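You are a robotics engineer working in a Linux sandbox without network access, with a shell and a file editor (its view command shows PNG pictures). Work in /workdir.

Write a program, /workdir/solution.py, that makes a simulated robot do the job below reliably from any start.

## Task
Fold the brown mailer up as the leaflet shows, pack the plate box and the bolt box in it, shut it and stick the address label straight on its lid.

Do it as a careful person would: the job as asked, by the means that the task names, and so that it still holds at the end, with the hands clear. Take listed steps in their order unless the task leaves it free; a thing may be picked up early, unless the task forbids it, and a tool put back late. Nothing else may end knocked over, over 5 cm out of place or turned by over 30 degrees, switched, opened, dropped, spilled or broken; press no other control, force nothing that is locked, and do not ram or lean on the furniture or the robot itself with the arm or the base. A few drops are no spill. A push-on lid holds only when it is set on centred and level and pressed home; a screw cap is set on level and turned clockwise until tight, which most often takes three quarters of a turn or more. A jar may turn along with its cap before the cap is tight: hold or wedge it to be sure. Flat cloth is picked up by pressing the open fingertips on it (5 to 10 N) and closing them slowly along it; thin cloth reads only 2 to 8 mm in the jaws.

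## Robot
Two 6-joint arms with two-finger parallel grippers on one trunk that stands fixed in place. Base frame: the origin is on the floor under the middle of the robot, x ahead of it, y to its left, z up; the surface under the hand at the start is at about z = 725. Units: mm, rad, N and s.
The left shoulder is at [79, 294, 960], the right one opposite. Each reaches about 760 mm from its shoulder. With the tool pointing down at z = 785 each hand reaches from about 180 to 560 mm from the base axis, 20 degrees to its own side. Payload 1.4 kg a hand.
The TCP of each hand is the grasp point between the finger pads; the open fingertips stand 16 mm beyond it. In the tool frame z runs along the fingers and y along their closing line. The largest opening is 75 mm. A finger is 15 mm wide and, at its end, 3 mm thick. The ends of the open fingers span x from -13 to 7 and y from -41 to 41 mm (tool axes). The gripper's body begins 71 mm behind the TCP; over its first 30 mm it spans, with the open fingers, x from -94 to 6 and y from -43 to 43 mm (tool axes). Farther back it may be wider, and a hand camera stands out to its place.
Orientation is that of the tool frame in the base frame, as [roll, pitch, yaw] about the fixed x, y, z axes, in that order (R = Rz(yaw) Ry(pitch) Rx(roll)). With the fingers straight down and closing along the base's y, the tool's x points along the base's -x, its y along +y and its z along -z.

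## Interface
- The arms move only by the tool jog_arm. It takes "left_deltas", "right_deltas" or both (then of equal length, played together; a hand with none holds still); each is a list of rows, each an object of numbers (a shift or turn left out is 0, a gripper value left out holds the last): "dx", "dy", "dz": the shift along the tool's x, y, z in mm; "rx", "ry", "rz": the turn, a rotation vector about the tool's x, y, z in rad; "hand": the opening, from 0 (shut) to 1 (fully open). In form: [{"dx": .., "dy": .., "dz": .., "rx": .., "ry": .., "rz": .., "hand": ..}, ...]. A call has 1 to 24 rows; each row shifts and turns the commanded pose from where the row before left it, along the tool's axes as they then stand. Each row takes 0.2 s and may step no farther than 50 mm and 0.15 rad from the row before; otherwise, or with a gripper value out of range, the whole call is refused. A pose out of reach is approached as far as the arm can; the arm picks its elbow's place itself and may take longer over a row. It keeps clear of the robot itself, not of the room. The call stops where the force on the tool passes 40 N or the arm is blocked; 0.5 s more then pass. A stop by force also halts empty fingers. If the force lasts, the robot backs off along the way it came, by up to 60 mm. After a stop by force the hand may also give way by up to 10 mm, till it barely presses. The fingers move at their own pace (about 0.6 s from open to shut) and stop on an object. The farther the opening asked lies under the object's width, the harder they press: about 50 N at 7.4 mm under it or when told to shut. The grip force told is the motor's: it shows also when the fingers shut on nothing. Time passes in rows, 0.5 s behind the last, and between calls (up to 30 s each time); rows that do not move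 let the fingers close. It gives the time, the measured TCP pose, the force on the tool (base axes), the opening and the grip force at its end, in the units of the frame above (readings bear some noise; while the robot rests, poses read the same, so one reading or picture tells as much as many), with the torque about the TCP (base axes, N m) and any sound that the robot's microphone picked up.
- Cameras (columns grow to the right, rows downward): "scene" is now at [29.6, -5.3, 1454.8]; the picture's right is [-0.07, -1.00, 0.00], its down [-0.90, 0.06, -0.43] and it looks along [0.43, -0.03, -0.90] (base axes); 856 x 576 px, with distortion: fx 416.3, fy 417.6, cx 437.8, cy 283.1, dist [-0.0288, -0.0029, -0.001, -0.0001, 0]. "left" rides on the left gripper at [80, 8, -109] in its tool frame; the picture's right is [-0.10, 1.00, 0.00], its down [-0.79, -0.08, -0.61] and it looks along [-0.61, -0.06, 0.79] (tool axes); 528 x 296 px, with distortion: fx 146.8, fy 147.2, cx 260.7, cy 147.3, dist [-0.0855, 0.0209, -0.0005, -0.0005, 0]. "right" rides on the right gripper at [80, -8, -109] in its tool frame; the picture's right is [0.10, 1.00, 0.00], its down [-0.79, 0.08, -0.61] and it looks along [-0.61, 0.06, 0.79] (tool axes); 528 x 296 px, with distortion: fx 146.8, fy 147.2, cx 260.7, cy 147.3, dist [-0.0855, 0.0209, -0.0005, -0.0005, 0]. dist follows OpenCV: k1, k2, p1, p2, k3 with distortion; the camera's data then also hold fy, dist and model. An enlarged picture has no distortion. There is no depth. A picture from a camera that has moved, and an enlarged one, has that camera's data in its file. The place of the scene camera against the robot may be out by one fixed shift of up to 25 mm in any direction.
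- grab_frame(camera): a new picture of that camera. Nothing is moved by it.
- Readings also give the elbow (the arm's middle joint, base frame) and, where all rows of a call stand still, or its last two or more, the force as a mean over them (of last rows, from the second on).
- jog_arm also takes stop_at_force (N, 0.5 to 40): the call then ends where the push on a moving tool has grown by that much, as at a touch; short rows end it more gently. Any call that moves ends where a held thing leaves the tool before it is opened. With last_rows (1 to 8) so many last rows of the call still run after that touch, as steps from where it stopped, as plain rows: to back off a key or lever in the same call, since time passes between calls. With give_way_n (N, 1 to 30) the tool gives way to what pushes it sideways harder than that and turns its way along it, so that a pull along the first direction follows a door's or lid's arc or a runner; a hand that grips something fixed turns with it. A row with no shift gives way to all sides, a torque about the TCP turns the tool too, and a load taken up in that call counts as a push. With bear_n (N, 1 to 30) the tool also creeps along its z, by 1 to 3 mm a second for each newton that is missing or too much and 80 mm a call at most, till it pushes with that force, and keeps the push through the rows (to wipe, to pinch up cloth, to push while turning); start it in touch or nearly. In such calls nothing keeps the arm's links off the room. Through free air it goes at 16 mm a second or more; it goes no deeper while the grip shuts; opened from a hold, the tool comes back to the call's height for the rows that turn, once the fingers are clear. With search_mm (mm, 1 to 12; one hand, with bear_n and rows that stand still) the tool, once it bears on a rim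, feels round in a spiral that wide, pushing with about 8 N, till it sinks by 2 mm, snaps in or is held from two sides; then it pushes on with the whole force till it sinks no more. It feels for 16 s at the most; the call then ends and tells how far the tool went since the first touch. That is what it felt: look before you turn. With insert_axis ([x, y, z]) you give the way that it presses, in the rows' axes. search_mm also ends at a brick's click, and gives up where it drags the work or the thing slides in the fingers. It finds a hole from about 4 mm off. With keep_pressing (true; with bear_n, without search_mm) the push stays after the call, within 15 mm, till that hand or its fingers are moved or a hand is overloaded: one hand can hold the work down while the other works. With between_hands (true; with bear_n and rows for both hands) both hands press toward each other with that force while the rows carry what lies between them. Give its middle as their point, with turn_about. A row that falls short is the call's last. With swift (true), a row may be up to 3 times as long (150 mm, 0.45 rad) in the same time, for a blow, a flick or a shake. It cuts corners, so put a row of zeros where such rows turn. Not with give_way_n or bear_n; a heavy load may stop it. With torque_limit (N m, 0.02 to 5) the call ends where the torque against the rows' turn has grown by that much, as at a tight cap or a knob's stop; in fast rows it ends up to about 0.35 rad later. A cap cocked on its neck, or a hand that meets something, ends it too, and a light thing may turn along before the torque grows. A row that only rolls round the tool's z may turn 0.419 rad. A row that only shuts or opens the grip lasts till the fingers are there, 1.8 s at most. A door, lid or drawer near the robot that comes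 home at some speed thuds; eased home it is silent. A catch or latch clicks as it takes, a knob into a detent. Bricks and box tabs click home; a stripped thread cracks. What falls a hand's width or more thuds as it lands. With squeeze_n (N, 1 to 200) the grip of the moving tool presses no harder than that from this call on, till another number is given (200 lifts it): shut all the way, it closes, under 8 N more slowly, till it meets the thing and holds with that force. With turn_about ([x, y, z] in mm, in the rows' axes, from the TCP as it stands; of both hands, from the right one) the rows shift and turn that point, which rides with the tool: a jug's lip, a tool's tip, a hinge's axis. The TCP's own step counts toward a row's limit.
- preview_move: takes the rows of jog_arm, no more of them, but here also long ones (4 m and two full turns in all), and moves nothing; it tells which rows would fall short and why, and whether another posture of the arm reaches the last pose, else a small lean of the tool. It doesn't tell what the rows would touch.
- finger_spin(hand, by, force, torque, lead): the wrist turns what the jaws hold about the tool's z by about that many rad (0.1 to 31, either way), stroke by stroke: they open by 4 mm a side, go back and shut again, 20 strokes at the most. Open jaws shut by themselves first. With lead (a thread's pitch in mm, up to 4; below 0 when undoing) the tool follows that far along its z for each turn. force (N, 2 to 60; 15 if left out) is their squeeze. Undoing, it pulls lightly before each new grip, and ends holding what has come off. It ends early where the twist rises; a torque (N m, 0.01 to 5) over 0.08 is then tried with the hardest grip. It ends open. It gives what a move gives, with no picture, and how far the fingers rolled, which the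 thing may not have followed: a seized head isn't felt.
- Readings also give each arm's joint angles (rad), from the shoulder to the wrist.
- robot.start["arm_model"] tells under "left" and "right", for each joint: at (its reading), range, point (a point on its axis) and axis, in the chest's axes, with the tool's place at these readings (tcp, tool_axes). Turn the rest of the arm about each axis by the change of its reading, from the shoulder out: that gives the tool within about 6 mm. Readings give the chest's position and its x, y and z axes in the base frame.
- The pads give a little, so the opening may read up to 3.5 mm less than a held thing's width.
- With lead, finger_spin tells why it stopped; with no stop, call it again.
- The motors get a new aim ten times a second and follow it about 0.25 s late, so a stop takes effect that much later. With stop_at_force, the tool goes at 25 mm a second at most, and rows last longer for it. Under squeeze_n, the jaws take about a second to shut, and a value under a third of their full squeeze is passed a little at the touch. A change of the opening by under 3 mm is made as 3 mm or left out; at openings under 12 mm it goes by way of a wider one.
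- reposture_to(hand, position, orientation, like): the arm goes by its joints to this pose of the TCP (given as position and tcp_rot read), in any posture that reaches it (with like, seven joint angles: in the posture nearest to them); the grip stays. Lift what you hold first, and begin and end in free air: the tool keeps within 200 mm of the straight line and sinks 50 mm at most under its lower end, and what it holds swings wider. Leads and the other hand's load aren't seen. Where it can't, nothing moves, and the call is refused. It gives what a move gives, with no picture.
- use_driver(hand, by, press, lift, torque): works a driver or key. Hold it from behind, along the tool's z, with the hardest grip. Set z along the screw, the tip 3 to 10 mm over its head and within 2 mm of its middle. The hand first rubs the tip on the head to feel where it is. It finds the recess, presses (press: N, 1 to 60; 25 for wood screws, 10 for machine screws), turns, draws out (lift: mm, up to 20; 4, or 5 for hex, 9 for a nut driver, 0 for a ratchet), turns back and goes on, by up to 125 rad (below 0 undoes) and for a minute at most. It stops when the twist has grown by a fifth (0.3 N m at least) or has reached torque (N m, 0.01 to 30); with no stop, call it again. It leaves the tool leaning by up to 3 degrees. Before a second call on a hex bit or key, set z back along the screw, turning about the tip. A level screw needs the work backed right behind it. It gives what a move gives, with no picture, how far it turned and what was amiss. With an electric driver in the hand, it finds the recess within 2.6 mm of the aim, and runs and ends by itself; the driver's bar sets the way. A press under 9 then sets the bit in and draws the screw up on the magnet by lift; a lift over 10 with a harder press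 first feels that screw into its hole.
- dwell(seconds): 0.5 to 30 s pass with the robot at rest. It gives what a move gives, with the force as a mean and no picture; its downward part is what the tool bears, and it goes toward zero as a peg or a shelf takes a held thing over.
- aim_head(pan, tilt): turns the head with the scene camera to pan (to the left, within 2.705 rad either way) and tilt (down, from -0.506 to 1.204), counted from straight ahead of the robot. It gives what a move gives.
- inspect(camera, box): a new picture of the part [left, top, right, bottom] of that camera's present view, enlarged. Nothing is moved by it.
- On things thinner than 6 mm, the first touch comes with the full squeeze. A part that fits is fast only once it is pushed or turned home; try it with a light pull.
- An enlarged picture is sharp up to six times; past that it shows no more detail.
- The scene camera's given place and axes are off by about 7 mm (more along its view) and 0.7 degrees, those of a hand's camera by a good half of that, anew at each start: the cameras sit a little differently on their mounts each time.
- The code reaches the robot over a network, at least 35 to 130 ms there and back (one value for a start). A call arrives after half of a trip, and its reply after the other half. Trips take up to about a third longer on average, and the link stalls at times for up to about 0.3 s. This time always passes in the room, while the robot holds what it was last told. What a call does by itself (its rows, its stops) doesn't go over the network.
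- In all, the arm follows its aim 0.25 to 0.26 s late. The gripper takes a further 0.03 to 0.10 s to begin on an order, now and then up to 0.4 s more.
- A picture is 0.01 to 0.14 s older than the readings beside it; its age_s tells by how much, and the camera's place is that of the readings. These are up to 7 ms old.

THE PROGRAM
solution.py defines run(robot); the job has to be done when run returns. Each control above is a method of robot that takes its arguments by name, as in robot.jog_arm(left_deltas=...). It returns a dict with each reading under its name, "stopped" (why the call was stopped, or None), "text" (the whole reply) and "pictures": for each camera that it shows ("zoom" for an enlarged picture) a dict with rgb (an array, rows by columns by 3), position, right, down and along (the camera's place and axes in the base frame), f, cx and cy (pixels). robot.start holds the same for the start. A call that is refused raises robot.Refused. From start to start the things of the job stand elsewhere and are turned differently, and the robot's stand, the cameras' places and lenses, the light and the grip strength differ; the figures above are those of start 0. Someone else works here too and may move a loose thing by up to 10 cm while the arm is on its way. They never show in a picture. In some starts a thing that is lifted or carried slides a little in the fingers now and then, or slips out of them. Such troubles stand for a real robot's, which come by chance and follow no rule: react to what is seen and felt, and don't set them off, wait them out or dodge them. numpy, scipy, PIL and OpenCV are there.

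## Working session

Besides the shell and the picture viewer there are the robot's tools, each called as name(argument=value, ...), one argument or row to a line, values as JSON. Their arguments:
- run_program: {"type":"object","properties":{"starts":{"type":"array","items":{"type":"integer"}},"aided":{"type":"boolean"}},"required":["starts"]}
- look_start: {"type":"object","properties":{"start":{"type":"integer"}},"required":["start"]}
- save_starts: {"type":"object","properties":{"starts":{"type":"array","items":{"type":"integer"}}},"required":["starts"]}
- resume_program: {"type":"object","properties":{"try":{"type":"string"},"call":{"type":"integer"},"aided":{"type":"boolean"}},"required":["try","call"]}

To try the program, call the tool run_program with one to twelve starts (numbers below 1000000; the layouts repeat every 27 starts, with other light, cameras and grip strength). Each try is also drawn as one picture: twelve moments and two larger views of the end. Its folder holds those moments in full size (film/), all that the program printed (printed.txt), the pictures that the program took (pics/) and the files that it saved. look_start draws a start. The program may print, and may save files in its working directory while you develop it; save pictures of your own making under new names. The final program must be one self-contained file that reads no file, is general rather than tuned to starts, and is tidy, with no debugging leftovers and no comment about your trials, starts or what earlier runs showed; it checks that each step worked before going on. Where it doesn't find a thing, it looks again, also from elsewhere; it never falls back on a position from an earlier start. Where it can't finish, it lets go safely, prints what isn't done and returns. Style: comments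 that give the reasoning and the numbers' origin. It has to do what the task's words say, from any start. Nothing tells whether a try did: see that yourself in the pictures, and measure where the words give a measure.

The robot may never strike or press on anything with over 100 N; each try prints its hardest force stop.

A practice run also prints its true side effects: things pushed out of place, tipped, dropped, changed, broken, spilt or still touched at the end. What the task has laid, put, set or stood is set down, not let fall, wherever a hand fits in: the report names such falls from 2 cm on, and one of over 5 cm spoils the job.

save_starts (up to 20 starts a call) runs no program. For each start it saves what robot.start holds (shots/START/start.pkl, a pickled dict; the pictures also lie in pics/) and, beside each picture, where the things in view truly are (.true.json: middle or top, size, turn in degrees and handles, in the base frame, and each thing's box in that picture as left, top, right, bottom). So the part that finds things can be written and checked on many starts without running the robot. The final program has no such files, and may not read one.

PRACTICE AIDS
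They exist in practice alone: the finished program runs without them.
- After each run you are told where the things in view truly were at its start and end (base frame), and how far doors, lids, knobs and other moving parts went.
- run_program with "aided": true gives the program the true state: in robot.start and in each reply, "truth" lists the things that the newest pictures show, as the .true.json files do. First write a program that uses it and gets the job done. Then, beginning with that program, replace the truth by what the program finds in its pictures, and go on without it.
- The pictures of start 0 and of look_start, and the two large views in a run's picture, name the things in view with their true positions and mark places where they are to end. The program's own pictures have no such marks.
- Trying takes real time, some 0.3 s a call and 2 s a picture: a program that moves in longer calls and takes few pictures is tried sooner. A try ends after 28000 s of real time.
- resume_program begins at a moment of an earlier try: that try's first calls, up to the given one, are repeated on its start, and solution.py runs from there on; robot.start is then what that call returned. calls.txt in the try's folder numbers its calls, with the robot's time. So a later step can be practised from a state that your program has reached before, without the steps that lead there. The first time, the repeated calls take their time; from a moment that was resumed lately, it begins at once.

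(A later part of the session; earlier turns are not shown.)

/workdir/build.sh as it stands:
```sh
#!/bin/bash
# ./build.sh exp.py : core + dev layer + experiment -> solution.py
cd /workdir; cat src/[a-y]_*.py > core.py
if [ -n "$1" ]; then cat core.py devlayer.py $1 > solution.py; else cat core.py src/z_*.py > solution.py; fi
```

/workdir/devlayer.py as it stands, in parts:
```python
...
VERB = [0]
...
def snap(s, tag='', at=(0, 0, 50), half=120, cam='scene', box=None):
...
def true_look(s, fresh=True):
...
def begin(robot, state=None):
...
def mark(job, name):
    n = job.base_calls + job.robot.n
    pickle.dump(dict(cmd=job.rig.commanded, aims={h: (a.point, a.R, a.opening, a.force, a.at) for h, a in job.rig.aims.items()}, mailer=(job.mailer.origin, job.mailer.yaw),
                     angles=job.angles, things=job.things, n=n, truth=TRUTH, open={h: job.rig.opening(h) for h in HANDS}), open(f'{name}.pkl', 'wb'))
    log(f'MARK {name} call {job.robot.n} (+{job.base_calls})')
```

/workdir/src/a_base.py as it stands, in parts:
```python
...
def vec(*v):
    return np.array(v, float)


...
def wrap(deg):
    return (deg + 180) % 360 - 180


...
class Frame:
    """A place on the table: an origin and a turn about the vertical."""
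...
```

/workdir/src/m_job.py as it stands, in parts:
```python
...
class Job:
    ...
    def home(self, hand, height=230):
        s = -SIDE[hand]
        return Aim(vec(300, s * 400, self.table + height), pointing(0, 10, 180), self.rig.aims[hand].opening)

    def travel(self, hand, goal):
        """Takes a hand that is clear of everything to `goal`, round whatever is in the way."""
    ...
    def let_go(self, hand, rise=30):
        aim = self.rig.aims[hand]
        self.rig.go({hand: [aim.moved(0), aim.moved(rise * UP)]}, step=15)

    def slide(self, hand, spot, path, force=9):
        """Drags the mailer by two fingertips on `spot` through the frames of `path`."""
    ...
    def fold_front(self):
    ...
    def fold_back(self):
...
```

```bash
cd /workdir; cat src/a_base.py src/b_mailer.py
```

```text
import cv2
import numpy as np
from scipy.spatial import cKDTree
from scipy.spatial.transform import Rotation

UP = np.array([0.0, 0.0, 1.0])
HANDS = ("left", "right")
OTHER = {"left": "right", "right": "left"}
# The sign of the mailer's x on each hand's side (x runs to the robot's right, y to the lid).
SIDE = {"left": -1, "right": 1}


class GiveUp(Exception):
    """The job cannot go on; the text says what is not done."""


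class Blocked(Exception):
    """A move ended before its last row."""


# ---------------------------------------------------------------- geometry

def vec(*v):
    return np.array(v, float)


def unit(v):
    return v / np.linalg.norm(v, axis=-1, keepdims=True)


def turn(rotvec):
    return cv2.Rodrigues(np.asarray(rotvec, float))[0]


def rotvec(R):
    return Rotation.from_matrix(R).as_rotvec()


def sin(deg):
    return np.sin(np.radians(deg))


def cos(deg):
    return np.cos(np.radians(deg))


def wrap(deg):
    return (deg + 180) % 360 - 180


def yawed(deg):
    return turn(UP * np.radians(deg))


def axes(z, x):
    """The tool attitude with its fingers along z and its camera side as near to x as can be."""
    z = unit(np.asarray(z, float))
    x = unit(x - z * (x @ z))
    return np.column_stack([x, np.cross(z, x), z])


def pointing(azimuth, tilt, camera):
    """Fingers `tilt` degrees off straight down towards `azimuth`, the camera on the side `camera`."""
    return axes(vec(cos(azimuth) * sin(tilt), sin(azimuth) * sin(tilt), -cos(tilt)),
                vec(cos(camera), sin(camera), 0))


class Frame:
    """A place on the table: an origin and a turn about the vertical."""

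    def __init__(self, origin, yaw):
        self.origin, self.yaw, self.R = np.asarray(origin, float), float(yaw), yawed(yaw)

    def __call__(self, *p):
        return self.origin + np.asarray(p[0] if len(p) == 1 else p, float) @ self.R.T

    def local(self, p):
        return (np.asarray(p, float) - self.origin) @ self.R


# ---------------------------------------------------------------- the arms

# The middle of the shut fingertips in the tool frame (task sheet: 16 mm beyond the TCP).
TIP = vec(1, 0, 16)
OPEN = 75.0


def fingertip(R, towards, opening=OPEN):
    """The tool point at the tip of that finger which lies towards the given direction."""
    return TIP + vec(0, np.sign(R[:, 1] @ towards) * (opening / 2 + 1), 0)


class Aim:
    """A waypoint: tool point `at` on `point` with attitude R, exerting `force` there."""

    def __init__(self, point, R, opening=None, force=None, at=TIP):
        self.point, self.R, self.opening, self.at = np.asarray(point, float), R, opening, at
        self.force = None if force is None else np.asarray(force, float)

    @property
    def tcp(self):
        return self.point - self.R @ self.at

    def moved(self, shift, opening=None, force=None):
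        return Aim(self.point + shift, self.R, self.opening if opening is None else opening, force, self.at)

    def placed(self, frame):
        """The same waypoint, given in `frame`, in base coordinates."""
        force = None if self.force is None else frame.R @ self.force
        return Aim(frame(self.point), frame.R @ self.R, self.opening, force, self.at)


class Arm:
    """Kinematics of one arm, with its link lengths taken from robot.start["arm_model"]."""

    JOINTS = [0, 1, 3, 4, 5, 6]       # the third of the seven readings is no joint and stays 0
    # N m per rad: the torque read over how far each joint stays behind its command.
    STIFFNESS = vec(80, 80, 80, 10, 10, 10)

    def __init__(self, model, chest):
        pick = lambda key: np.array(model[key], float)[self.JOINTS]
        self.rest, self.range = pick("at"), pick("range")
        self.points, self.axes = pick("point") + chest, unit(pick("axis"))
        self.tcp = np.array(model["tcp"]) + chest
        u, _, v = np.linalg.svd(np.array(model["tool_axes"]).T)
        self.R = u @ v
        # With all joints at zero the arm stands upright, which lays its lengths bare.
        p, R, pts, axs = self.chain(np.zeros(6))
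        self.sign = -np.sign(axs[0, 2])
        self.foot, self.shoulder = pts[0], pts[1]
        self.upper = np.linalg.norm(pts[2] - pts[1])
        fore = pts[3] - pts[2]
        self.fore, self.crank = np.linalg.norm(fore), np.arctan2(fore[0], fore[2])
        wrist = vec(pts[5, 0], pts[4, 1], pts[4, 2])
        self.neck, self.wrist = np.linalg.norm(wrist - pts[3]), R.T @ (wrist - p)

    def chain(self, q):
        R, t, pts, axs = np.eye(3), np.zeros(3), [], []
        for point, axis, angle in zip(self.points, self.axes, q - self.rest):
            pts.append(R @ point + t)
            axs.append(R @ axis)
            Q = turn(axis * angle)
            t, R = R @ (point - Q @ point) + t, R @ Q
        return R @ self.tcp + t, R @ self.R, np.array(pts), np.array(axs)

    def solve(self, p, R):
        """Joint angles for TCP poses (any leading shape), their least distance from a limit
        (negative if out of reach), and the places of elbow, wrist pitch joint and wrist."""
        dot = lambda a, b: (a * b).sum(-1)
        wrist = p + R @ self.wrist
        azimuth = np.arctan2(wrist[..., 1] - self.foot[1], wrist[..., 0] - self.foot[0])
        out = np.stack([np.cos(azimuth), np.sin(azimuth), 0 * azimuth], -1)
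        across = np.cross(UP, out)
        z, x = R[..., 2], R[..., 0]
        pitch = np.arctan2(dot(z, out), z[..., 2]) % (2 * np.pi)
        neck = np.sin(pitch)[..., None] * out + np.cos(pitch)[..., None] * UP
        joint = wrist - self.neck * neck
        shoulder = vec(*self.foot[:2], self.shoulder[2]) + (self.shoulder[0] - self.foot[0]) * out
        r, h = dot(joint - shoulder, out), (joint - shoulder)[..., 2]
        bend = (r * r + h * h - self.upper ** 2 - self.fore ** 2) / (2 * self.upper * self.fore)
        gamma = np.arccos(np.clip(bend, -1, 1))
        q2 = np.arctan2(r, h) - np.arctan2(self.fore * np.sin(gamma), self.upper + self.fore * np.cos(gamma))
        q3 = gamma - self.crank
        x0 = np.cos(pitch)[..., None] * out - np.sin(pitch)[..., None] * UP
        q = np.stack([-self.sign * azimuth, q2, q3, pitch - q2 - q3,
                      np.arccos(np.clip(-self.sign * dot(z, across), -1, 1)),
                      -self.sign * np.arctan2(dot(np.cross(x0, x), z), dot(x0, x))], -1)
        margin = np.minimum(q - self.range[:, 0], self.range[:, 1] - q).min(-1)
        # A nearly stretched elbow counts as a limit too: there the arm cannot push along itself.
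        margin = np.minimum(margin, 3 * (0.94 - bend))
        elbow = shoulder + self.upper * (np.sin(q2)[..., None] * out + np.cos(q2)[..., None] * UP)
        return q, margin, np.stack([shoulder, elbow, joint, wrist], -2)

    def command(self, aim):
        """The pose to command so that the soft joints, once bent, give the aim's force."""
        if aim.force is None:
            return aim.tcp, aim.R
        q = self.solve(aim.tcp, aim.R)[0]
        p0, R0, pts, axs = self.chain(q)
        torque = np.cross(axs, aim.point - pts) @ aim.force / 1000
        p1, R1 = self.chain(q + torque / self.STIFFNESS)[:2]
        return aim.tcp + p1 - p0, R1 @ R0.T @ aim.R


def hand_balls(opening):
    """Balls (x, y, z, radius; tool frame) that fill fingers, slide, motor and camera."""
    finger = [(1, 1, 13, 3), (-4, 3, 0, 6), (-2, 4, -15, 7), (-20, 4, -12, 6), (-2, 7, -32, 9),
              (-22, 7, -32, 9), (-42, 6, -32, 8)]
    balls = [(x, s * (opening / 2 + y), z, r) for x, y, z, r in finger for s in (-1, 1)]
    balls += [(x, s * (opening / 2 + 10), -58, 13) for x in (-6, -32, -58, -85) for s in (-1, 1)]
    balls += [(x, y, -86, 20) for x in (-12, -44, -76) for y in (-26, 0, 26)]
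    balls += [(-44, 0, -120, 34), (-44, 0, -166, 40), (10, 0, -127, 9), (35, 0, -127, 9),
              (60, 0, -127, 9), (86, 0, -126, 22)]
    return np.array(balls, float)


def arm_balls(arm, p, R, opening):
    """Centres (leading shape of p, ball, 3) and radii of the balls that fill a whole arm."""
    hand = hand_balls(opening)
    joints = arm.solve(p, R)[2]
    t = np.linspace(0.2, 1, 5)[:, None]
    links = [joints[..., i, None, :] * (1 - t) + joints[..., i + 1, None, :] * t for i in (0, 1)]
    centres = p[..., None, :] + hand[:, :3] @ np.swapaxes(R, -1, -2)
    return np.concatenate([centres] + links, -2), np.r_[hand[:, 3], np.full(10, 45.0)]


def gap(a, b):
    """The least distance between two sets of balls."""
    distance = np.linalg.norm(a[0][..., :, None, :] - b[0][..., None, :, :], axis=-1)
    return (distance - a[1][:, None] - b[1]).min((-1, -2))


# ---------------------------------------------------------------- the mailer

CARD = 3.0


def _blank():
    """The die-cut blank, measured off a rectified picture (mm; x along the box, y to the lid).
    name: (parent, a point of its crease, the way it lies from there, outline)."""
    both = lambda half: half + [(-x, y) for x, y in half[::-1]]
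    notch = [(11, -124), (8, -117), (3, -113.5)]
    panels = {
        "base": (None, None, None, both([(108, -62), (108, 62)])),
        "front": ("base", (0, -62), (0, -1), both([(105.5, -62), (105.5, -124)] + notch)),
        "back": ("base", (0, 62), (0, 1), both([(105, 62), (105, 124.6)])),
        "lid": ("back", (0, 124.6), (0, 1), both([(97, 124.6), (97, 243)])),
        "tuck": ("lid", (0, 243), (0, 1), both([(92.5, 243), (92.5, 282), (90, 291), (83, 298), (73, 301)])),
    }
    ear = [(105, 64), (159, 64), (163, 68), (163, 106), (138, 120), (105, 121.5)]
    wing = [(97, 128), (108, 130), (120, 138), (134, 153), (151, 177), (151, 220), (97, 238)]
    for hand, s in SIDE.items():
        flap = lambda parent, x, outline: (parent, (s * x, 0), (s, 0), [(s * a, b) for a, b in outline])
        panels.update({
            f"{hand} front ear": flap("front", 105, [(x, -y) for x, y in ear]),
            f"{hand} back ear": flap("back", 105, ear),
            f"{hand} wing": flap("lid", 96.5, wing),
            f"{hand} outer": flap("base", 108, [(108, -63), (171, -63), (171, 63), (108, 63)]),
            f"{hand} top": flap(f"{hand} outer", 171, [(171, -59), (177.4, -59), (177.4, 59), (171, 59)]),
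            f"{hand} inner": flap(f"{hand} top", 177.4, [(177.4, -59), (240, -56), (240, 56), (177.4, 59)]),
        })
    return panels


PANELS = _blank()


class Hinge:
    """A crease through `point`; its flap lies along `flat` at 0 degrees and along `raised` at 90."""

    def __init__(self, point, flat, raised=UP):
        self.point, self.flat, self.raised = np.asarray(point, float), np.asarray(flat, float), raised

    def along(self, angle):
        return self.flat * cos(angle) + self.raised * sin(angle)

    def normal(self, angle):
        return self.along(angle + 90)

    def at(self, angle, radius, behind=0.0):
        """A point `radius` out on the flap and `behind` it on the side that pushes it on."""
        return self.point + radius * self.along(angle) - behind * self.normal(angle)


def panel_poses(angles):
    """For each panel the (R, t) that takes points of the flat blank to their folded places."""
    poses = {}
    for name, (parent, point, way, _) in PANELS.items():
        if parent is None:
            poses[name] = np.eye(3), vec(0, 0, CARD / 2)
            continue
        R, t = poses[parent]
        Q, pivot = turn(vec(way[1], -way[0], 0) * np.radians(angles.get(name, 0.0))), vec(*point, 0)
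        poses[name] = R @ Q, t + R @ (pivot - Q @ pivot)
    return poses


def crease(name, angles, x=0.0, y=0.0):
    """The named panel's crease as it now stands (mailer frame), taken at blank position x or y."""
    parent, point, way, _ = PANELS[name]
    R, t = panel_poses(angles)[parent]
    return Hinge(R @ vec(point[0] or x, point[1] or y, 0) + t, R @ vec(*way, 0), R @ UP)


def _samples(outline, pitch=14):
    outline = np.array(outline, np.float32)
    low, high = outline.min(0), outline.max(0)
    grid = [(x, y) for x in np.arange(low[0], high[0], pitch) for y in np.arange(low[1], high[1], pitch)]
    points = [p for p in grid if cv2.pointPolygonTest(outline, (float(p[0]), float(p[1])), True) > 4]
    for a, b in zip(outline, np.roll(outline, -1, 0)):
        points += list(np.linspace(a, b, int(np.linalg.norm(b - a) / pitch) + 1, endpoint=False))
    return np.c_[np.array(points), np.zeros(len(points))]


SAMPLES = {name: _samples(panel[3]) for name, panel in PANELS.items()}


def card_points(angles, names=PANELS):
    """Points all over the folded card (mailer frame)."""
    poses = panel_poses(angles)
    return np.vstack([SAMPLES[name] @ poses[name][0].T + poses[name][1] for name in names])
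```

```bash
cd /workdir; cat src/c_rig.py src/m_job.py
```

```text
# ---------------------------------------------------------------- moving the hands

class Rig:
    """Both arms. The robot takes relative rows only, so the commanded poses are kept here."""

    def __init__(self, robot):
        self.robot, self.reading = robot, robot.start
        chest = np.array(robot.start["chest position"], float)
        self.arms = {h: Arm(robot.start["arm_model"][h], chest) for h in HANDS}
        self.commanded = {h: self.pose(h) for h in HANDS}
        self.aims = {h: self.here(h) for h in HANDS}

    def pose(self, hand):
        return (np.array(self.reading[hand + "_position"], float),
                Rotation.from_euler("xyz", self.reading[hand + "_tcp_rot"]).as_matrix())

    def tip(self, hand, at=TIP):
        p, R = self.pose(hand)
        return p + R @ at

    def here(self, hand, at=TIP):
        return Aim(self.tip(hand, at), self.pose(hand)[1], at=at)

    def force(self, hand):
        """The force on the tool."""
        return np.array(self.reading[hand + "_ft_force"], float)

    def opening(self, hand):
        return self.reading[hand + "_gripper_width"]

    def jog(self, **arguments):
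        self.reading = self.robot.jog_arm(**arguments)

    def go(self, paths, step=30.0, swing=0.13, **options):
        """Plays {hand: aim or list of aims} together, `step` mm and `swing` rad a row at the most."""
        paths = {h: path if isinstance(path, list) else [path] for h, path in paths.items()}
        now, rows, states = dict(self.commanded), {h: [] for h in paths}, []
        for i in range(max(map(len, paths.values()))):
            aims = {h: path[min(i, len(path) - 1)] for h, path in paths.items()}
            goals, start = {h: self.arms[h].command(aim) for h, aim in aims.items()}, dict(now)
            turns = {h: rotvec(start[h][1].T @ goals[h][1]) for h in paths}
            count = int(np.ceil(max(1, *(max(np.linalg.norm(goals[h][0] - start[h][0]) / step,
                                             np.linalg.norm(turns[h]) / swing) - 1e-6 for h in paths))))
            for share in np.arange(1, count + 1) / count:
                for h, aim in aims.items():
                    p = start[h][0] + (goals[h][0] - start[h][0]) * share
                    R = start[h][1] @ turn(turns[h] * share)
                    delta = np.r_[now[h][1].T @ (p - now[h][0]), rotvec(now[h][1].T @ R)]
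                    rows[h].append(dict(zip(("dx", "dy", "dz", "rx", "ry", "rz"), map(float, delta))))
                    if aim.opening is not None:
                        rows[h][-1]["hand"] = float(np.clip(aim.opening / OPEN, 0, 1))
                    now[h] = p, R
                states.append(dict(now))
        for i in range(0, len(states), 24):
            self.jog(**{h + "_deltas": r[i:i + 24] for h, r in rows.items()}, **options)
            self.commanded = states[min(i + 23, len(states) - 1)]
            if self.reading["stopped"] or "out of reach" in self.reading["text"]:
                # A stop by force puts the commands of both hands where the hands are.
                for h in HANDS if self.reading["stopped"] else paths:
                    self.commanded[h], self.aims[h] = self.pose(h), self.here(h)
                raise Blocked(self.reading["stopped"] or "a pose is out of reach")
        self.aims.update({h: path[-1] for h, path in paths.items()})

    def wait(self, seconds):
        self.reading = self.robot.dwell(seconds=seconds)

    def touch(self, hand, aim):
        """Lowers the tool point from where it is onto the surface at `aim`; gives the height read there."""
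        self.go({hand: [aim.moved(12 * UP), aim.moved(-2 * UP), aim.moved(-2 * UP, force=-1.5 * UP)]}, step=7)
        return self.tip(hand, aim.at)[2]

    def balls(self, hand, aim=None, opening=None):
        aim = aim or self.aims[hand]
        return arm_balls(self.arms[hand], aim.tcp, aim.R, self.opening(hand) if opening is None else opening)

    def glide(self, hand, start, end):
        """Waypoints from one aim to another with all joints turning evenly, which keeps off their limits."""
        arm = self.arms[hand]
        a, b = arm.solve(start.tcp, start.R)[0], arm.solve(end.tcp, end.R)[0]
        poses = [arm.chain(q)[:2] for q in np.linspace(a, b, int(np.abs(b - a).max() / 0.1) + 2)[1:-1]]
        return [Aim(p + R @ TIP, R, end.opening) for p, R in poses] + [end]


# ---------------------------------------------------------------- the job

def stack(aims):
    return np.array([a.tcp for a in aims]), np.array([a.R for a in aims])


class Job:
    def __init__(self, robot):
        self.robot, self.rig = robot, Rig(robot)
        self.table = 725.0
        self.mailer, self.angles = None, {}
        self.things = {}

    # ------------------------------------------------------------ getting about

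    def obstacles(self, card=True):
        clouds = list(self.things.values()) + ([self.mailer(card_points(self.angles))] if card else [])
        return cKDTree(np.vstack(clouds))

    def clearance(self, hand, aims, tree, other=None):
        """For each aim the arm's least distance from things, table, robot and other arm."""
        opening = self.rig.opening(hand) if aims[-1].opening is None else aims[-1].opening
        centres, radii = balls = arm_balls(self.rig.arms[hand], *stack(aims), opening)
        free = np.minimum(tree.query(centres)[0] - 3, centres[..., 2] - self.table) - radii
        plate = np.linalg.norm(np.maximum(centres[..., [0, 2]] - vec(245, 735), 0), axis=-1) - radii
        return np.minimum(np.minimum(free, plate).min(-1), gap(balls, other or self.rig.balls(OTHER[hand])) - 15)

    def reach(self, hand, aims):
        return self.rig.arms[hand].solve(*stack(aims))[1].min()

    def home(self, hand, height=230):
        s = -SIDE[hand]
        return Aim(vec(300, s * 400, self.table + height), pointing(0, 10, 180), self.rig.aims[hand].opening)

    def travel(self, hand, goal):
        """Takes a hand that is clear of everything to `goal`, round whatever is in the way."""
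        rig, tree = self.rig, self.obstacles()
        start = rig.aims[hand]
        start = Aim(start.point, start.R, goal.opening, at=start.at)
        need = min(20, self.clearance(hand, [start, goal], tree).min() - 1)
        random, best = np.random.default_rng(0), None
        for attempt in range(120):
            vias = []
            if attempt in (1, 2):
                vias = [start.moved(50 * attempt * UP), goal.moved(50 * attempt * UP)]
            elif attempt > 2:
                vias = [a.moved(random.uniform(0, 100) * UP - random.uniform(0, 80) * a.R[:, 2]) for a in (start, goal)]
                if attempt % 2:
                    vias.insert(1, self.home(hand).moved(random.normal(0, 50, 3), goal.opening))
            stops = [start] + vias + [goal]
            if vias and self.reach(hand, vias) < 0.03:
                continue
            path = [a for one, two in zip(stops, stops[1:]) for a in rig.glide(hand, one, two)]
            free = self.clearance(hand, path, tree).min()
            if best is None or free > best[0]:
                best = free, path
            if free >= need:
                break
        self.note(f"travel {hand} attempt {attempt} free {best[0]:.0f} need {need:.0f}")
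        rig.go({hand: best[1]}, step=45, swing=0.145)

    def note(self, *text):
        pass

    # ------------------------------------------------------------ holding the card down

    def holder(self, hand, spots, work, shapes, frame=None):
        """The best way for `hand` to stand on one of the spots with both fingertips, clear of the
        other hand's aims `work` and of the card in all `shapes`. Gives (score, aim)."""
        frame = frame or self.mailer
        options = [Aim((*spot, CARD), pointing(azimuth, tilt, azimuth + 180), OPEN).placed(frame)
                   for spot in spots for tilt in (0, 12, 24, 36) for azimuth in range(0, 360, 30)]
        p, R = stack(options)
        margin = self.rig.arms[hand].solve(p, R)[1]
        options = [a for a, m in zip(options, margin) if m > 0.15]
        if not options:
            return -99, None
        centres, radii = arm_balls(self.rig.arms[hand], *stack(options), OPEN)
        other = arm_balls(self.rig.arms[OTHER[hand]], *stack([a.placed(frame) for a in work]), OPEN)
        apart = gap((centres[:, None], radii), other).min(-1) - 15
        cards = np.vstack([card_points(shape) for shape in shapes])
        tree = cKDTree(np.vstack([frame(cards[cards[:, 2] > 6]), *self.things.values()]))
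        free = np.minimum(apart, (tree.query(centres)[0] - radii).min(-1))
        tilt = np.degrees(np.arccos([-a.R[2, 2] for a in options]))
        score = np.minimum(free, 25) - 0.3 * tilt
        return score.max(), options[score.argmax()]

    def hold(self, hand, spots, work, shapes, force=22):
        score, aim = self.holder(hand, spots, work, shapes)
        self.note(f"holder {hand} score {score:.0f} at {self.mailer.local(aim.point)} z {self.mailer.R.T @ aim.R[:, 2] * 10} x {self.mailer.R.T @ aim.R[:, 0] * 10}")
        self.travel(hand, aim.moved(25 * UP))
        self.rig.go({hand: [aim.moved(8 * UP), aim, aim.moved(0, force=-force * UP)]}, step=10)

    def let_go(self, hand, rise=30):
        aim = self.rig.aims[hand]
        self.rig.go({hand: [aim.moved(0), aim.moved(rise * UP)]}, step=15)

    def slide(self, hand, spot, path, force=9):
        """Drags the mailer by two fingertips on `spot` through the frames of `path`."""
        options = [Aim((*spot, CARD), pointing(azimuth, tilt, azimuth + 180), OPEN)
                   for tilt in (0, 12, 24, 36) for azimuth in range(0, 360, 15)]
        scores = [min(self.reach(hand, [a.placed(f) for f in [self.mailer] + path]), 0.3) + 0.5 * -a.R[2, 2] for a in options]
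        aim = options[int(np.argmax(scores))]
        start = aim.placed(self.mailer)
        self.travel(hand, start.moved(25 * UP))
        self.rig.go({hand: [start.moved(8 * UP), start, start.moved(0, force=-force * UP)]}, step=10)
        self.rig.go({hand: [aim.placed(f).moved(0, force=-force * UP) for f in path]}, step=10, swing=0.06)
        self.mailer = path[-1]
        self.let_go(hand)

    # ------------------------------------------------------------ folding

    def play(self, hand, aims, **options):
        self.rig.go({hand: [a.placed(self.mailer) for a in aims]}, **options)

    @staticmethod
    def edge_aim(hinge, length, camera):
        R = axes(-hinge.along(70), camera)
        return Aim(hinge.at(0, length) * vec(1, 1, 0), R, OPEN, at=fingertip(R, hinge.flat))

    def lift_edge(self, hand, hinge, length, camera, top=62):
        """Carries the cut edge of a flat flap up by friction, pushing along the flap like a strut."""
        rig, edge = self.rig, self.edge_aim(hinge, length, camera)
        outside = edge.moved(12 * hinge.flat)
        self.travel(hand, outside.moved(25 * UP).placed(self.mailer))
        floor = (rig.touch(hand, outside.placed(self.mailer)) - self.table) * UP
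        pushed = edge.moved(floor - 36 * hinge.flat)
        self.play(hand, [outside.moved(floor - 3 * UP), pushed.moved(-3 * UP)], step=6)
        self.play(hand, [pushed.moved(4 * UP)], step=2)
        touching = self.mailer.local(rig.tip(hand, edge.at))
        if self.dry:
            touching = edge.point
        self.note(f"edge read {(touching - edge.point) @ hinge.flat:.0f} floor {floor[2]:.1f}")
        felt = Hinge(touching - length * hinge.flat, hinge.flat)
        self.play(hand, [Aim(felt.at(a, length), edge.R, OPEN, hinge.normal(a) - 6 * hinge.along(a), edge.at)
                         for a in np.linspace(0, top, 12)], step=4)
        self.snap("strut")
        self.play(hand, [Aim(felt.at(top, length) + 45 * hinge.flat, edge.R, OPEN, at=edge.at)], step=12)

    def fold_front(self):
        hand, x = "left", -80
        hinge, camera = crease("front", {}, x=x), vec(-1, 0, 0)
        finger = lambda point, tilt: Aim(point, pointing(90, tilt, 180), 0)
        scoop = [finger(hinge.at(0, 80, -30), 35), finger(hinge.at(0, 75, -9), 40), finger(hinge.at(0, 42, -9), 40)]
        arc = [finger(hinge.at(a, 42, 5), np.interp(a, (60, 120), (40, 15))) for a in range(30, 151, 10)]
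        self.hold("right", [(60, 25), (70, 30)], [self.edge_aim(hinge, 62, camera)] + scoop + arc,
                  [{"front": a} for a in (90, 120, 145)])
        self.lift_edge(hand, hinge, 62, camera)
        self.play(hand, scoop, step=10)
        self.snap("scoop")
        self.play(hand, arc, step=12)
        self.rig.wait(8)
        self.snap("over")
        self.play(hand, arc[:2:-1] + [arc[3].moved(vec(0, -20, 60))], step=15)
        self.angles["front"] = 85
        self.snap("front")

    def fold_back(self):
        hand, s = "left", -1
        ear, camera = crease("left back ear", {}, y=90), vec(0, -1, 0)
        hinge = crease("back", {}, x=s * 88)
        finger = lambda point, tilt, azimuth=0: Aim(point, pointing(90 + s * (90 - azimuth), tilt, -90), 0)
        scoop = [finger(ear.at(0, 80, -30), 40), finger(ear.at(0, 72, -8), 55), finger(ear.at(0, 30, -8), 55),
                 finger(hinge.at(0, 34, -8), 55)]
        arc = [finger(hinge.at(a, np.interp(a, (20, 60), (36, 42)), 7), 50) for a in range(30, 151, 10)]
        self.hold("right", [(40, -20), (60, -20), (60, -10)], [self.edge_aim(ear, 58, camera)] + scoop + arc[:7],
                  [{**self.angles, "back": a} for a in (45, 85)])
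        self.lift_edge(hand, ear, 58, camera)
        self.play(hand, scoop, step=10)
        self.snap("scoop")
        self.play(hand, arc[:6], step=12)
        self.snap("up")
        self.angles["back"] = 75
        self.let_go("right")
        self.hold("right", [(205, -10), (205, 10)], arc[6:], [{**self.angles, "back": a} for a in (90, 110, 130, 145)])
        self.play(hand, arc[6:], step=12)
        self.rig.wait(8)
        self.snap("over")
        self.play(hand, arc[:3:-1] + [arc[4].moved(vec(s * 90, 0, 20))], step=15)
        self.angles["back"] = 85
        self.snap("back")
```

```bash
cd /workdir; cat last.sh
```

```text
#!/bin/bash
d=$(ls -dt /workdir/runs/*/ | head -1); echo $d; cut -c1-${W:-260} $d/log.txt | tail -${1:-100}; for f in $d/strip*.jpg; do [ -f $f ] && cp $f /workdir/tmp/; done; true
```

```bash
cd /workdir; ls tmp | head -80; ls runs; cat dev.py | head -80
```

```text
a.jpg
a.png
dry
m1.png
m2.png
maps.jpg
s.jpg
strip0.jpg
strip1.jpg
strip2.jpg
003_start16
004_start16
005_start16
006_start16
007_start10
008_start10
009_start10
010_start10
011_start10
012_start10
013_start10
014_start10
015_start25
016_start25
017_start25
018_start25
019_start25
020_start25
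021_start25
022_start25
023_start10
024_start10
025_start10
026_start10
027_start10
import numpy as np, cv2, json, os, pickle
from scipy.spatial.transform import Rotation as Ro
np.set_printoptions(precision=1,suppress=True,linewidth=200)
A=np.array
def log(*a):
    with open('log.txt','a') as f: print(*a,file=f)
def unit(v): v=A(v,float); return v/np.linalg.norm(v)
def rot(v): return Ro.from_rotvec(v).as_matrix()
def rv(R): return Ro.from_matrix(R).as_rotvec()
def Rz(d): return rot([0,0,np.radians(d)])
def Rx(d): return rot([np.radians(d),0,0])
def Ry(d): return rot([0,np.radians(d),0])
DOWN=np.diag([-1.,1,-1])
def frame(z,x):
    z=unit(z); x=A(x,float); x=unit(x-z*(x@z)); return np.column_stack([x,np.cross(z,x),z])
def pose(r,h): return A(r[h+'_position']), Ro.from_euler('xyz',r[h+'_tcp_rot']).as_matrix()
J=[0,1,3,4,5,6]
class Kin:
    def __init__(s,m,chest=(0,0,960)):
        s.at=A(m['at'])[J]; s.rng=A(m['range'])[J]; s.pt=A(m['point'])[J]+chest
        s.ax=A([unit(m['axis'][j]) for j in J]); s.p0=A(m['tcp'])+chest
        u,_,v=np.linalg.svd(A(m['tool_axes']).T); s.R0=u@v
    def chain(s,q):
        R=np.eye(3); t=np.zeros(3); pts=[];axs=[]
        for i in range(6):
            pts.append(R@s.pt[i]+t); axs.append(R@s.ax[i])
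            Q=cv2.Rodrigues(s.ax[i]*(q[i]-s.at[i]))[0]
            t=R@(s.pt[i]-Q@s.pt[i])+t; R=R@Q
        return R@s.p0+t,R@s.R0,A(pts),A(axs)
    def fk(s,q): return s.chain(q)[:2]
    def ik(s,p,R,q=None,n=40):
        q=s.at.copy() if q is None else A(q,float)
        for _ in range(n):
            a,B,pts,axs=s.chain(q)
            e=np.r_[(p-a)/200,cv2.Rodrigues(R@B.T)[0].ravel()]
            if e@e<1e-8: break
            Jm=np.vstack([np.cross(axs,a-pts).T/200,axs.T])
            d=np.linalg.solve(Jm.T@Jm+1e-3*np.eye(6),Jm.T@e)
            q=q+d*min(1,0.4/np.abs(d).max())
        m=np.minimum(q-s.rng[:,0],s.rng[:,1]-q)
        return q,(m.min() if e@e<1e-4 else -9),int(m.argmin())+1
def project(c,P):
    P=np.atleast_2d(A(P,float))-c['position']
    z=P@c['along']; x=P@c['right']/z; y=P@c['down']/z
    if 'dist' in c:
        k1,k2,p1,p2,k3=c['dist']; r2=x*x+y*y; g=1+r2*(k1+r2*(k2+r2*k3))
        x,y=x*g+2*p1*x*y+p2*(r2+2*x*x),y*g+p1*(r2+2*y*y)+2*p2*x*y
    return np.column_stack([c['cx']+c['f']*x,c['cy']+c.get('fy',c['f'])*y])
def rays(c,uv):
    uv=np.atleast_2d(A(uv,float))
    K=A([[c['f'],0,c['cx']],[0,c.get('fy',c['f']),c['cy']],[0,0,1]])
    xy=cv2.undistortPointsIter(uv.reshape(-1,1,2),K,A(c.get('dist',np.zeros(5)),float),None,None,(3,30,1e-6)).reshape(-1,2)
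    return xy[:,:1]*c['right']+xy[:,1:]*c['down']+c['along']
def onplane(c,uv,z):
    d=rays(c,uv); return c['position']+d*((z-c['position'][2])/d[:,2:])
def loadpic(path):
    c={k:(A(v) if isinstance(v,list) else v) for k,v in json.load(open(path.replace('.png','.json'))).items()}
    c['rgb']=cv2.imread(path)[:,:,::-1]; return c
SH={'brown mailer ':'','left ':'L','right ':'R','outer wall':'out','inner wall':'in','wall top':'top','front ear':'fe','back ear':'be','lid wing':'wing','front wall':'FRONT','back wall':'BACK'}
def short(n):
    for a,b in SH.items(): n=n.replace(a,b)
    return n
class Bot:
    def __init__(s,robot):
        s.robot=robot; s.r=robot.start; s.n=0
        m=robot.start.get('arm_model') or pickle.load(open('/workdir/shots/0/start.pkl','rb'))['arm_model']
        s.kin={h:Kin(m[h]) for h in('left','right')}
        s.cmd={h:pose(s.r,h) for h in s.kin}; s.T={}; s.note(s.r); s.verbose=True; s.strip=[]; s.strict=True
    def note(s,r):
        for t in r.get('truth') or []: s.T[t['name']]=t
    def pose(s,h): return pose(s.r,h)
    def q(s,h): return A(s.r[h+'_joint angles'])[J]
    def F(s,h): return A(s.r.get(h+'_mean force',s.r[h+'_ft_force']))
    def move(s,left=None,right=None,step=30,turn=0.13,tag='',**kw):
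        """waypoints: (p,R) or (p,R,hand)"""
        W={h:(w if isinstance(w,list) else [w]) for h,w in(('left',left),('right',right)) if w is not None}
        n=max(len(w) for w in W.values())
        cur=dict(s.cmd); rows={h:[] for h in W}; ends=[]
        for i in range(n):
            tg={h:w[min(i,len(w)-1)] for h,w in W.items()}
```

View /workdir/tmp/maps.jpg

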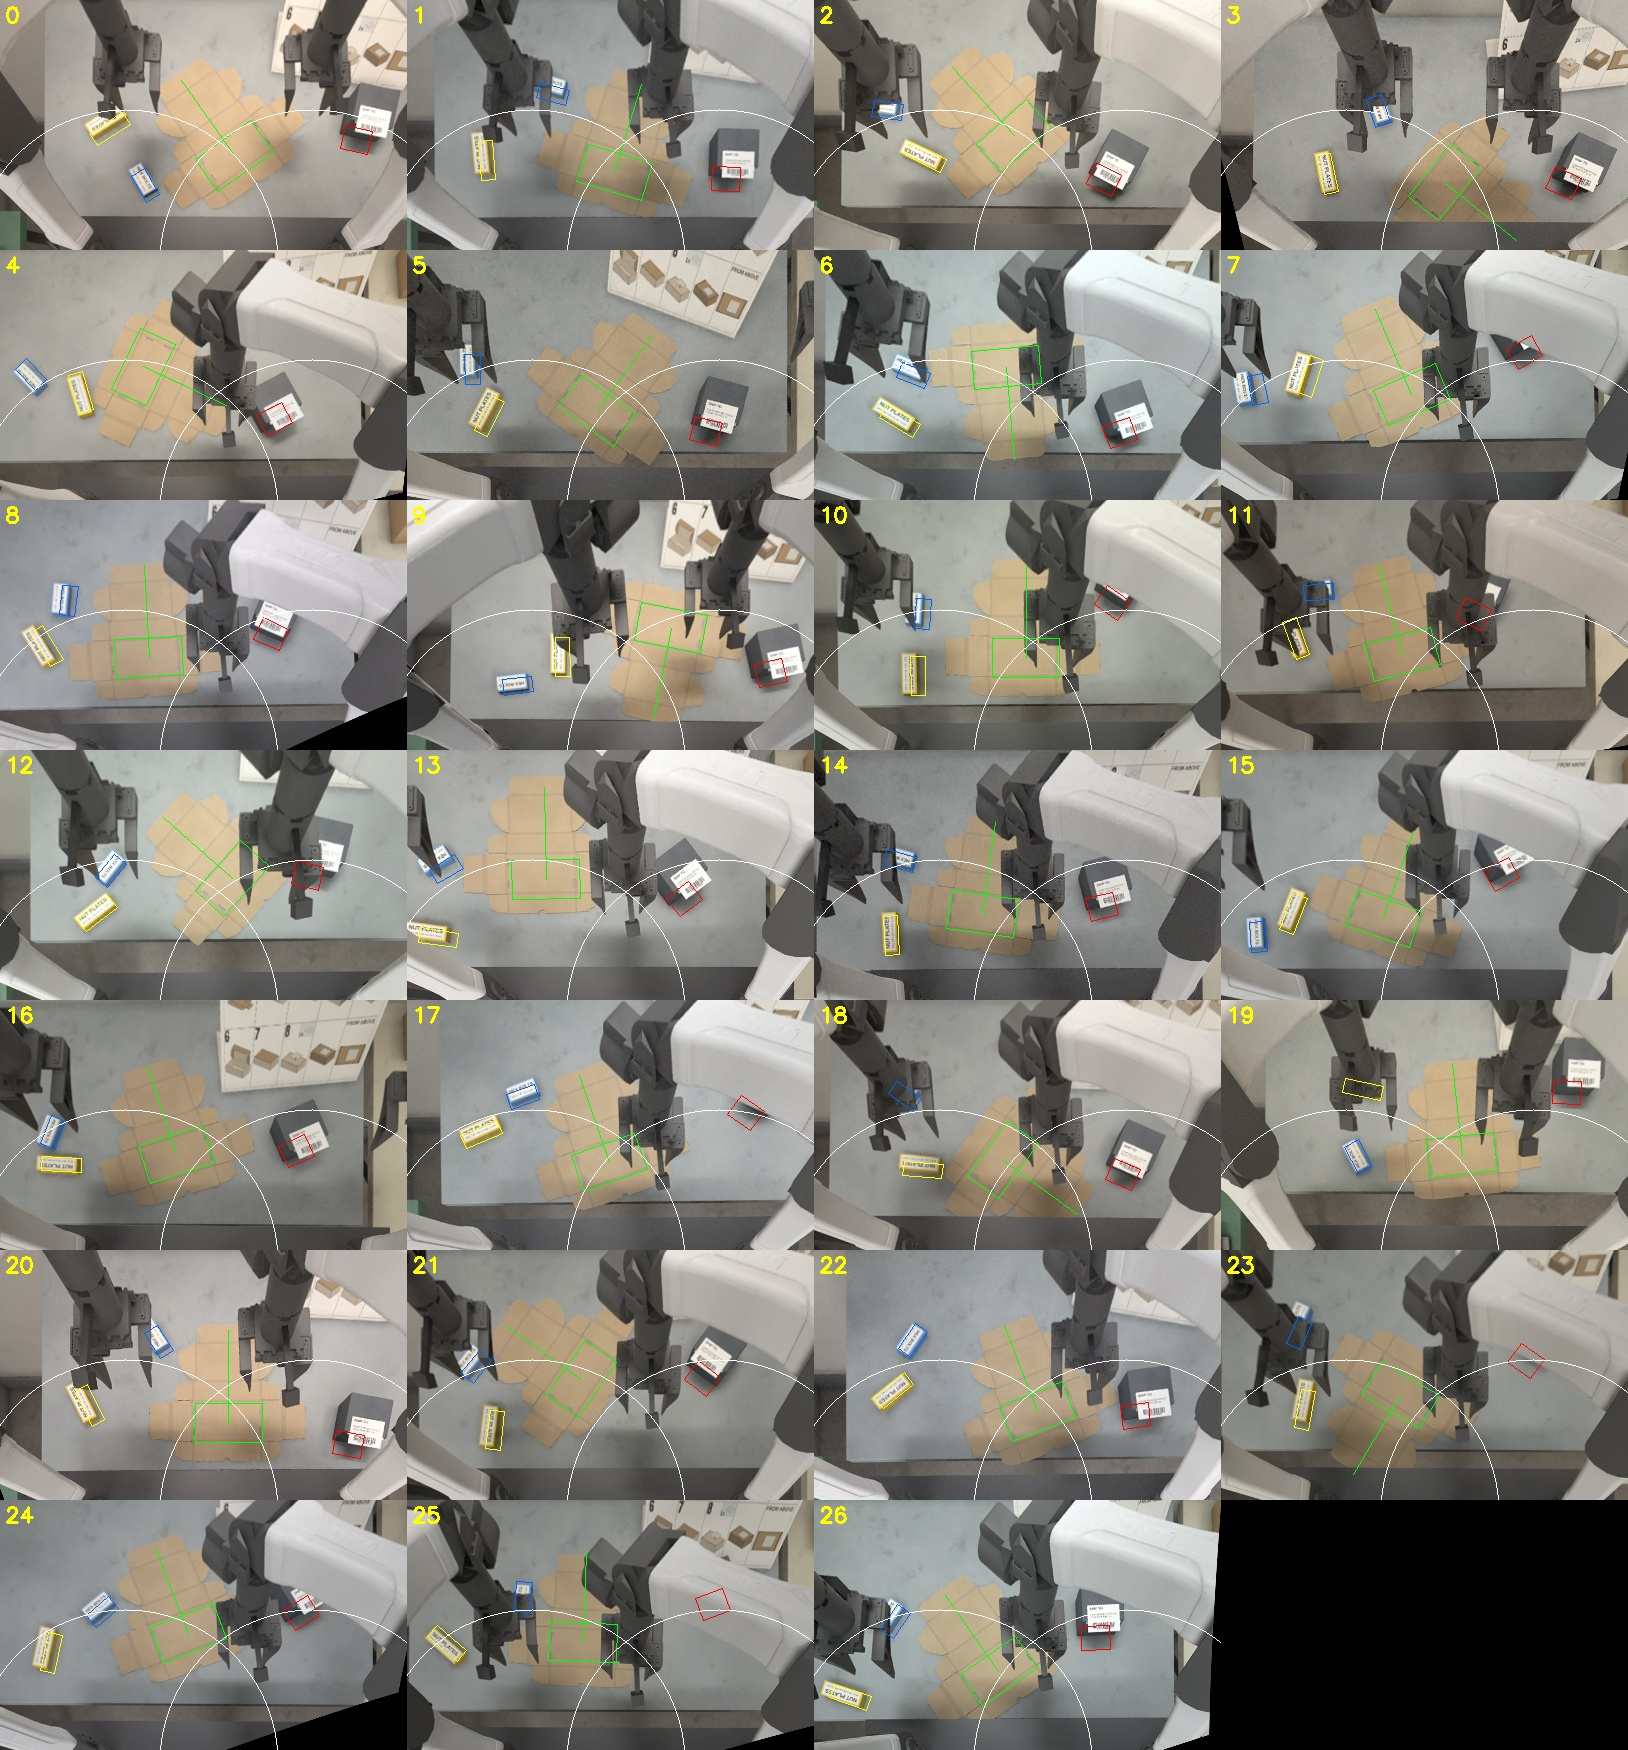

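```bash
cd /workdir; cat > exp.py <<'EOF'
def shift(job, hand, spot, goal, n=8):
    a = job.mailer
    job.slide(hand, spot, [Frame(a.origin + (goal.origin - a.origin) * t, a.yaw + wrap(goal.yaw - a.yaw) * t) for t in np.linspace(0, 1, n)[1:]])
def run(robot):
    job = begin(robot); true_look(job); VERB[0] = 1
    job.travel('right', job.home('right'))
    shift(job, 'left', (-40, 0), Frame(vec(440, 40, 725), -90))
    job.travel('left', job.home('left')); true_look(job); job.snap('slid'); mark(job, 'slid')
    job.fold_front(); job.let_go('right'); true_look(job); mark(job, 'front')
    job.travel('left', job.home('left'))
    shift(job, 'right', (40, 0), Frame(vec(385, 40, 725), -90)); true_look(job); mark(job, 'slid2')
    job.fold_back(); job.let_go('right'); true_look(job); mark(job, 'back')
EOF
sed -i 's/\[(60, 25), (70, 30)\], \[self.edge_aim(hinge, 62/[(60, 25), (70, 30), (90, 30), (90, 45)], [self.edge_aim(hinge, 62/' src/m_job.py
./build.sh exp.py; python3 dry.py 10
```

```text
   holder right score 22 at [90. 30.  3.] z [  0.   0. -10.] x [ -0. -10.   0.]
   holder right score 13 at [ 60. -10.   3.] z [ 0.  4. -9.] x [-0. -9. -4.]
   holder right score 9 at [205. -10.   3.] z [  0.   0. -10.] x [-5. -9.  0.]
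dry ok 39 calls 120 s; cpu 0.8
```

run_program(
  starts=[10],
  aided=true,
)

```text
start 10: the program crashed; ended at 18 s after 10 calls; force stops 0; side effects: none; picture: runs/028_start10/film.png
truly, at the start (base frame, mm): brown mailer middle [394.0, 21.0, 726.0], turned -90.0 degrees; plate box middle [336.0, 366.0, 735.0], turned -179.0 degrees; brown mailer inside top [398.0, 21.0, 728.0], turned -90.0 degrees; bolt box middle [536.0, 351.0, 734.0], turned 176.0 degrees; address label middle [570.0, -256.0, 800.0], turned -124.0 degrees; brown mailer left inner wall middle [394.0, 230.0, 726.0], turned to 0.0 degrees (shut 90.0, open 0.0); brown mailer left wall top middle [394.0, 196.0, 726.0], turned to 0.0 degrees (shut 90.0, open 0.0); brown mailer left outer wall middle [394.0, 161.0, 726.0], turned to 0.0 degrees (shut 90.0, open 0.0); brown mailer right front ear middle [302.0, -111.0, 726.0], turned to -0.0 degrees (shut 90.0, open 0.0); brown mailer front wall middle [301.0, 21.0, 726.0], turned to 0.0 degrees (shut 90.0, open 0.0); brown mailer left front ear middle [302.0, 153.0, 726.0], turned to -0.0 degrees (shut 90.0, open 0.0); brown mailer left back ear middle [486.0, 153.0, 726.0], turned to 0.0 degrees (shut 90.0, open 0.0); brown mailer right outer wall middle [394.0, -119.0, 726.0], turned to 0.0 degrees (shut 90.0, open 0.0); brown mailer right wall top middle [393.0, -154.0, 726.0], turned to 0.0 degrees (shut 90.0, open 0.0); brown mailer right inner wall middle [393.0, -188.0, 726.0], turned to 0.0 degrees (shut 90.0, open 0.0); brown mailer right back ear middle [485.0, -112.0, 726.0], turned to 0.0 degrees (shut 90.0, open 0.0)
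truly, at the end (base frame, mm): brown mailer middle [414.0, 31.0, 727.0], turned -92.0 degrees; plate box middle [336.0, 366.0, 735.0], turned -179.0 degrees; brown mailer inside top [418.0, 30.0, 728.0], turned -92.0 degrees; bolt box middle [536.0, 351.0, 734.0], turned 176.0 degrees; address label middle [570.0, -256.0, 800.0], turned -124.0 degrees; brown mailer left inner wall middle [420.0, 240.0, 727.0], turned to 0.0 degrees (shut 90.0, open 0.0); brown mailer left wall top middle [419.0, 205.0, 727.0], turned to 0.0 degrees (shut 90.0, open 0.0); brown mailer left front ear middle [326.0, 165.0, 727.0], turned to 0.0 degrees (shut 90.0, open 0.0); brown mailer right inner wall middle [409.0, -179.0, 727.0], turned to -0.0 degrees (shut 90.0, open 0.0); brown mailer left outer wall middle [418.0, 170.0, 727.0], turned to 0.0 degrees (shut 90.0, open 0.0); brown mailer right wall top middle [410.0, -144.0, 727.0], turned to -0.0 degrees (shut 90.0, open 0.0); brown mailer right front ear middle [319.0, -99.0, 727.0], turned to 0.0 degrees (shut 90.0, open 0.0); label feeder middle [608.0, -281.0, 762.0], turned -124.0 degrees; brown mailer left back ear middle [510.0, 160.0, 727.0], turned to 0.0 degrees (shut 90.0, open 0.0); brown mailer right outer wall middle [411.0, -109.0, 727.0], turned to 0.0 degrees (shut 90.0, open 0.0); brown mailer right back ear middle [502.0, -104.0, 727.0], turned to 0.0 degrees (shut 90.0, open 0.0)
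truly, parts that move: brown mailer left inner wall turns from 90 (shut) to 0 (open) degrees: 0 at the start, 0 to 0 on the way, 0 at the end; brown mailer left wall top turns from 90 (shut) to 0 (open) degrees: 0 at the start, 0 to 0 on the way, 0 at the end; brown mailer left outer wall turns from 90 (shut) to 0 (open) degrees: 0 at the start, 0 to 0 on the way, 0 at the end; brown mailer right front ear turns from 90 (shut) to 0 (open) degrees: -0 at the start, -0 to -0 on the way, 0 at the end; brown mailer front wall turns from 90 (shut) to 0 (open) degrees: 0 at the start, 0 to 0 on the way, 0 at the end; brown mailer left front ear turns from 90 (shut) to 0 (open) degrees: -0 at the start, -0 to -0 on the way, 0 at the end; brown mailer left back ear turns from 90 (shut) to 0 (open) degrees: 0 at the start, 0 to 0 on the way, 0 at the end; brown mailer right outer wall turns from 90 (shut) to 0 (open) degrees: 0 at the start, 0 to 0.1 on the way, 0 at the end
Traceback (most recent call last):
  File "solution.py", line 671, in run
    job.travel('left', job.home('left')); true_look(job); job.snap('slid'); mark(job, 'slid')
                                                          ~~~~~~~~^^^^^^^^
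  File "solution.py", line 631, in snap
    log(f"SNAP {len(STRIP) - 1} {r['time_s']:.0f}s {tag}:", *sorted(f"{sname(t['name'])}={t['now']:.0f}" for t in tr if 'now' in t and abs(t['now']) > 1.5),
                                 ~^^^^^^^^^^
KeyError: 'time_s'
```

```bash
cd /workdir; ./last.sh
```

```text
/workdir/runs/028_start10/
   travel right attempt 0 free 227 need 20
3s travel:446 r e[1. 2. 2.] F[0. 2. 0.] w75
   travel left attempt 0 free 24 need 20
7s travel:446 l e[-3. -0.  2.] F[-0.  0. -0.] w75
9s slide:492 l e[ 1. -1. -1.] F[ 0. -2.  7.] w75
11s slide:493 l e[  8. -21.   0.] F[-0. -4.  8.] w75
13s let_go:482 l e[ 1. -2. -4.] F[ 2.  2. -1.] w75
   travel left attempt 0 free 57 need 20
17s travel:446 l e[-1.  2. -2.] F[-0.  0.  0.] w75
```

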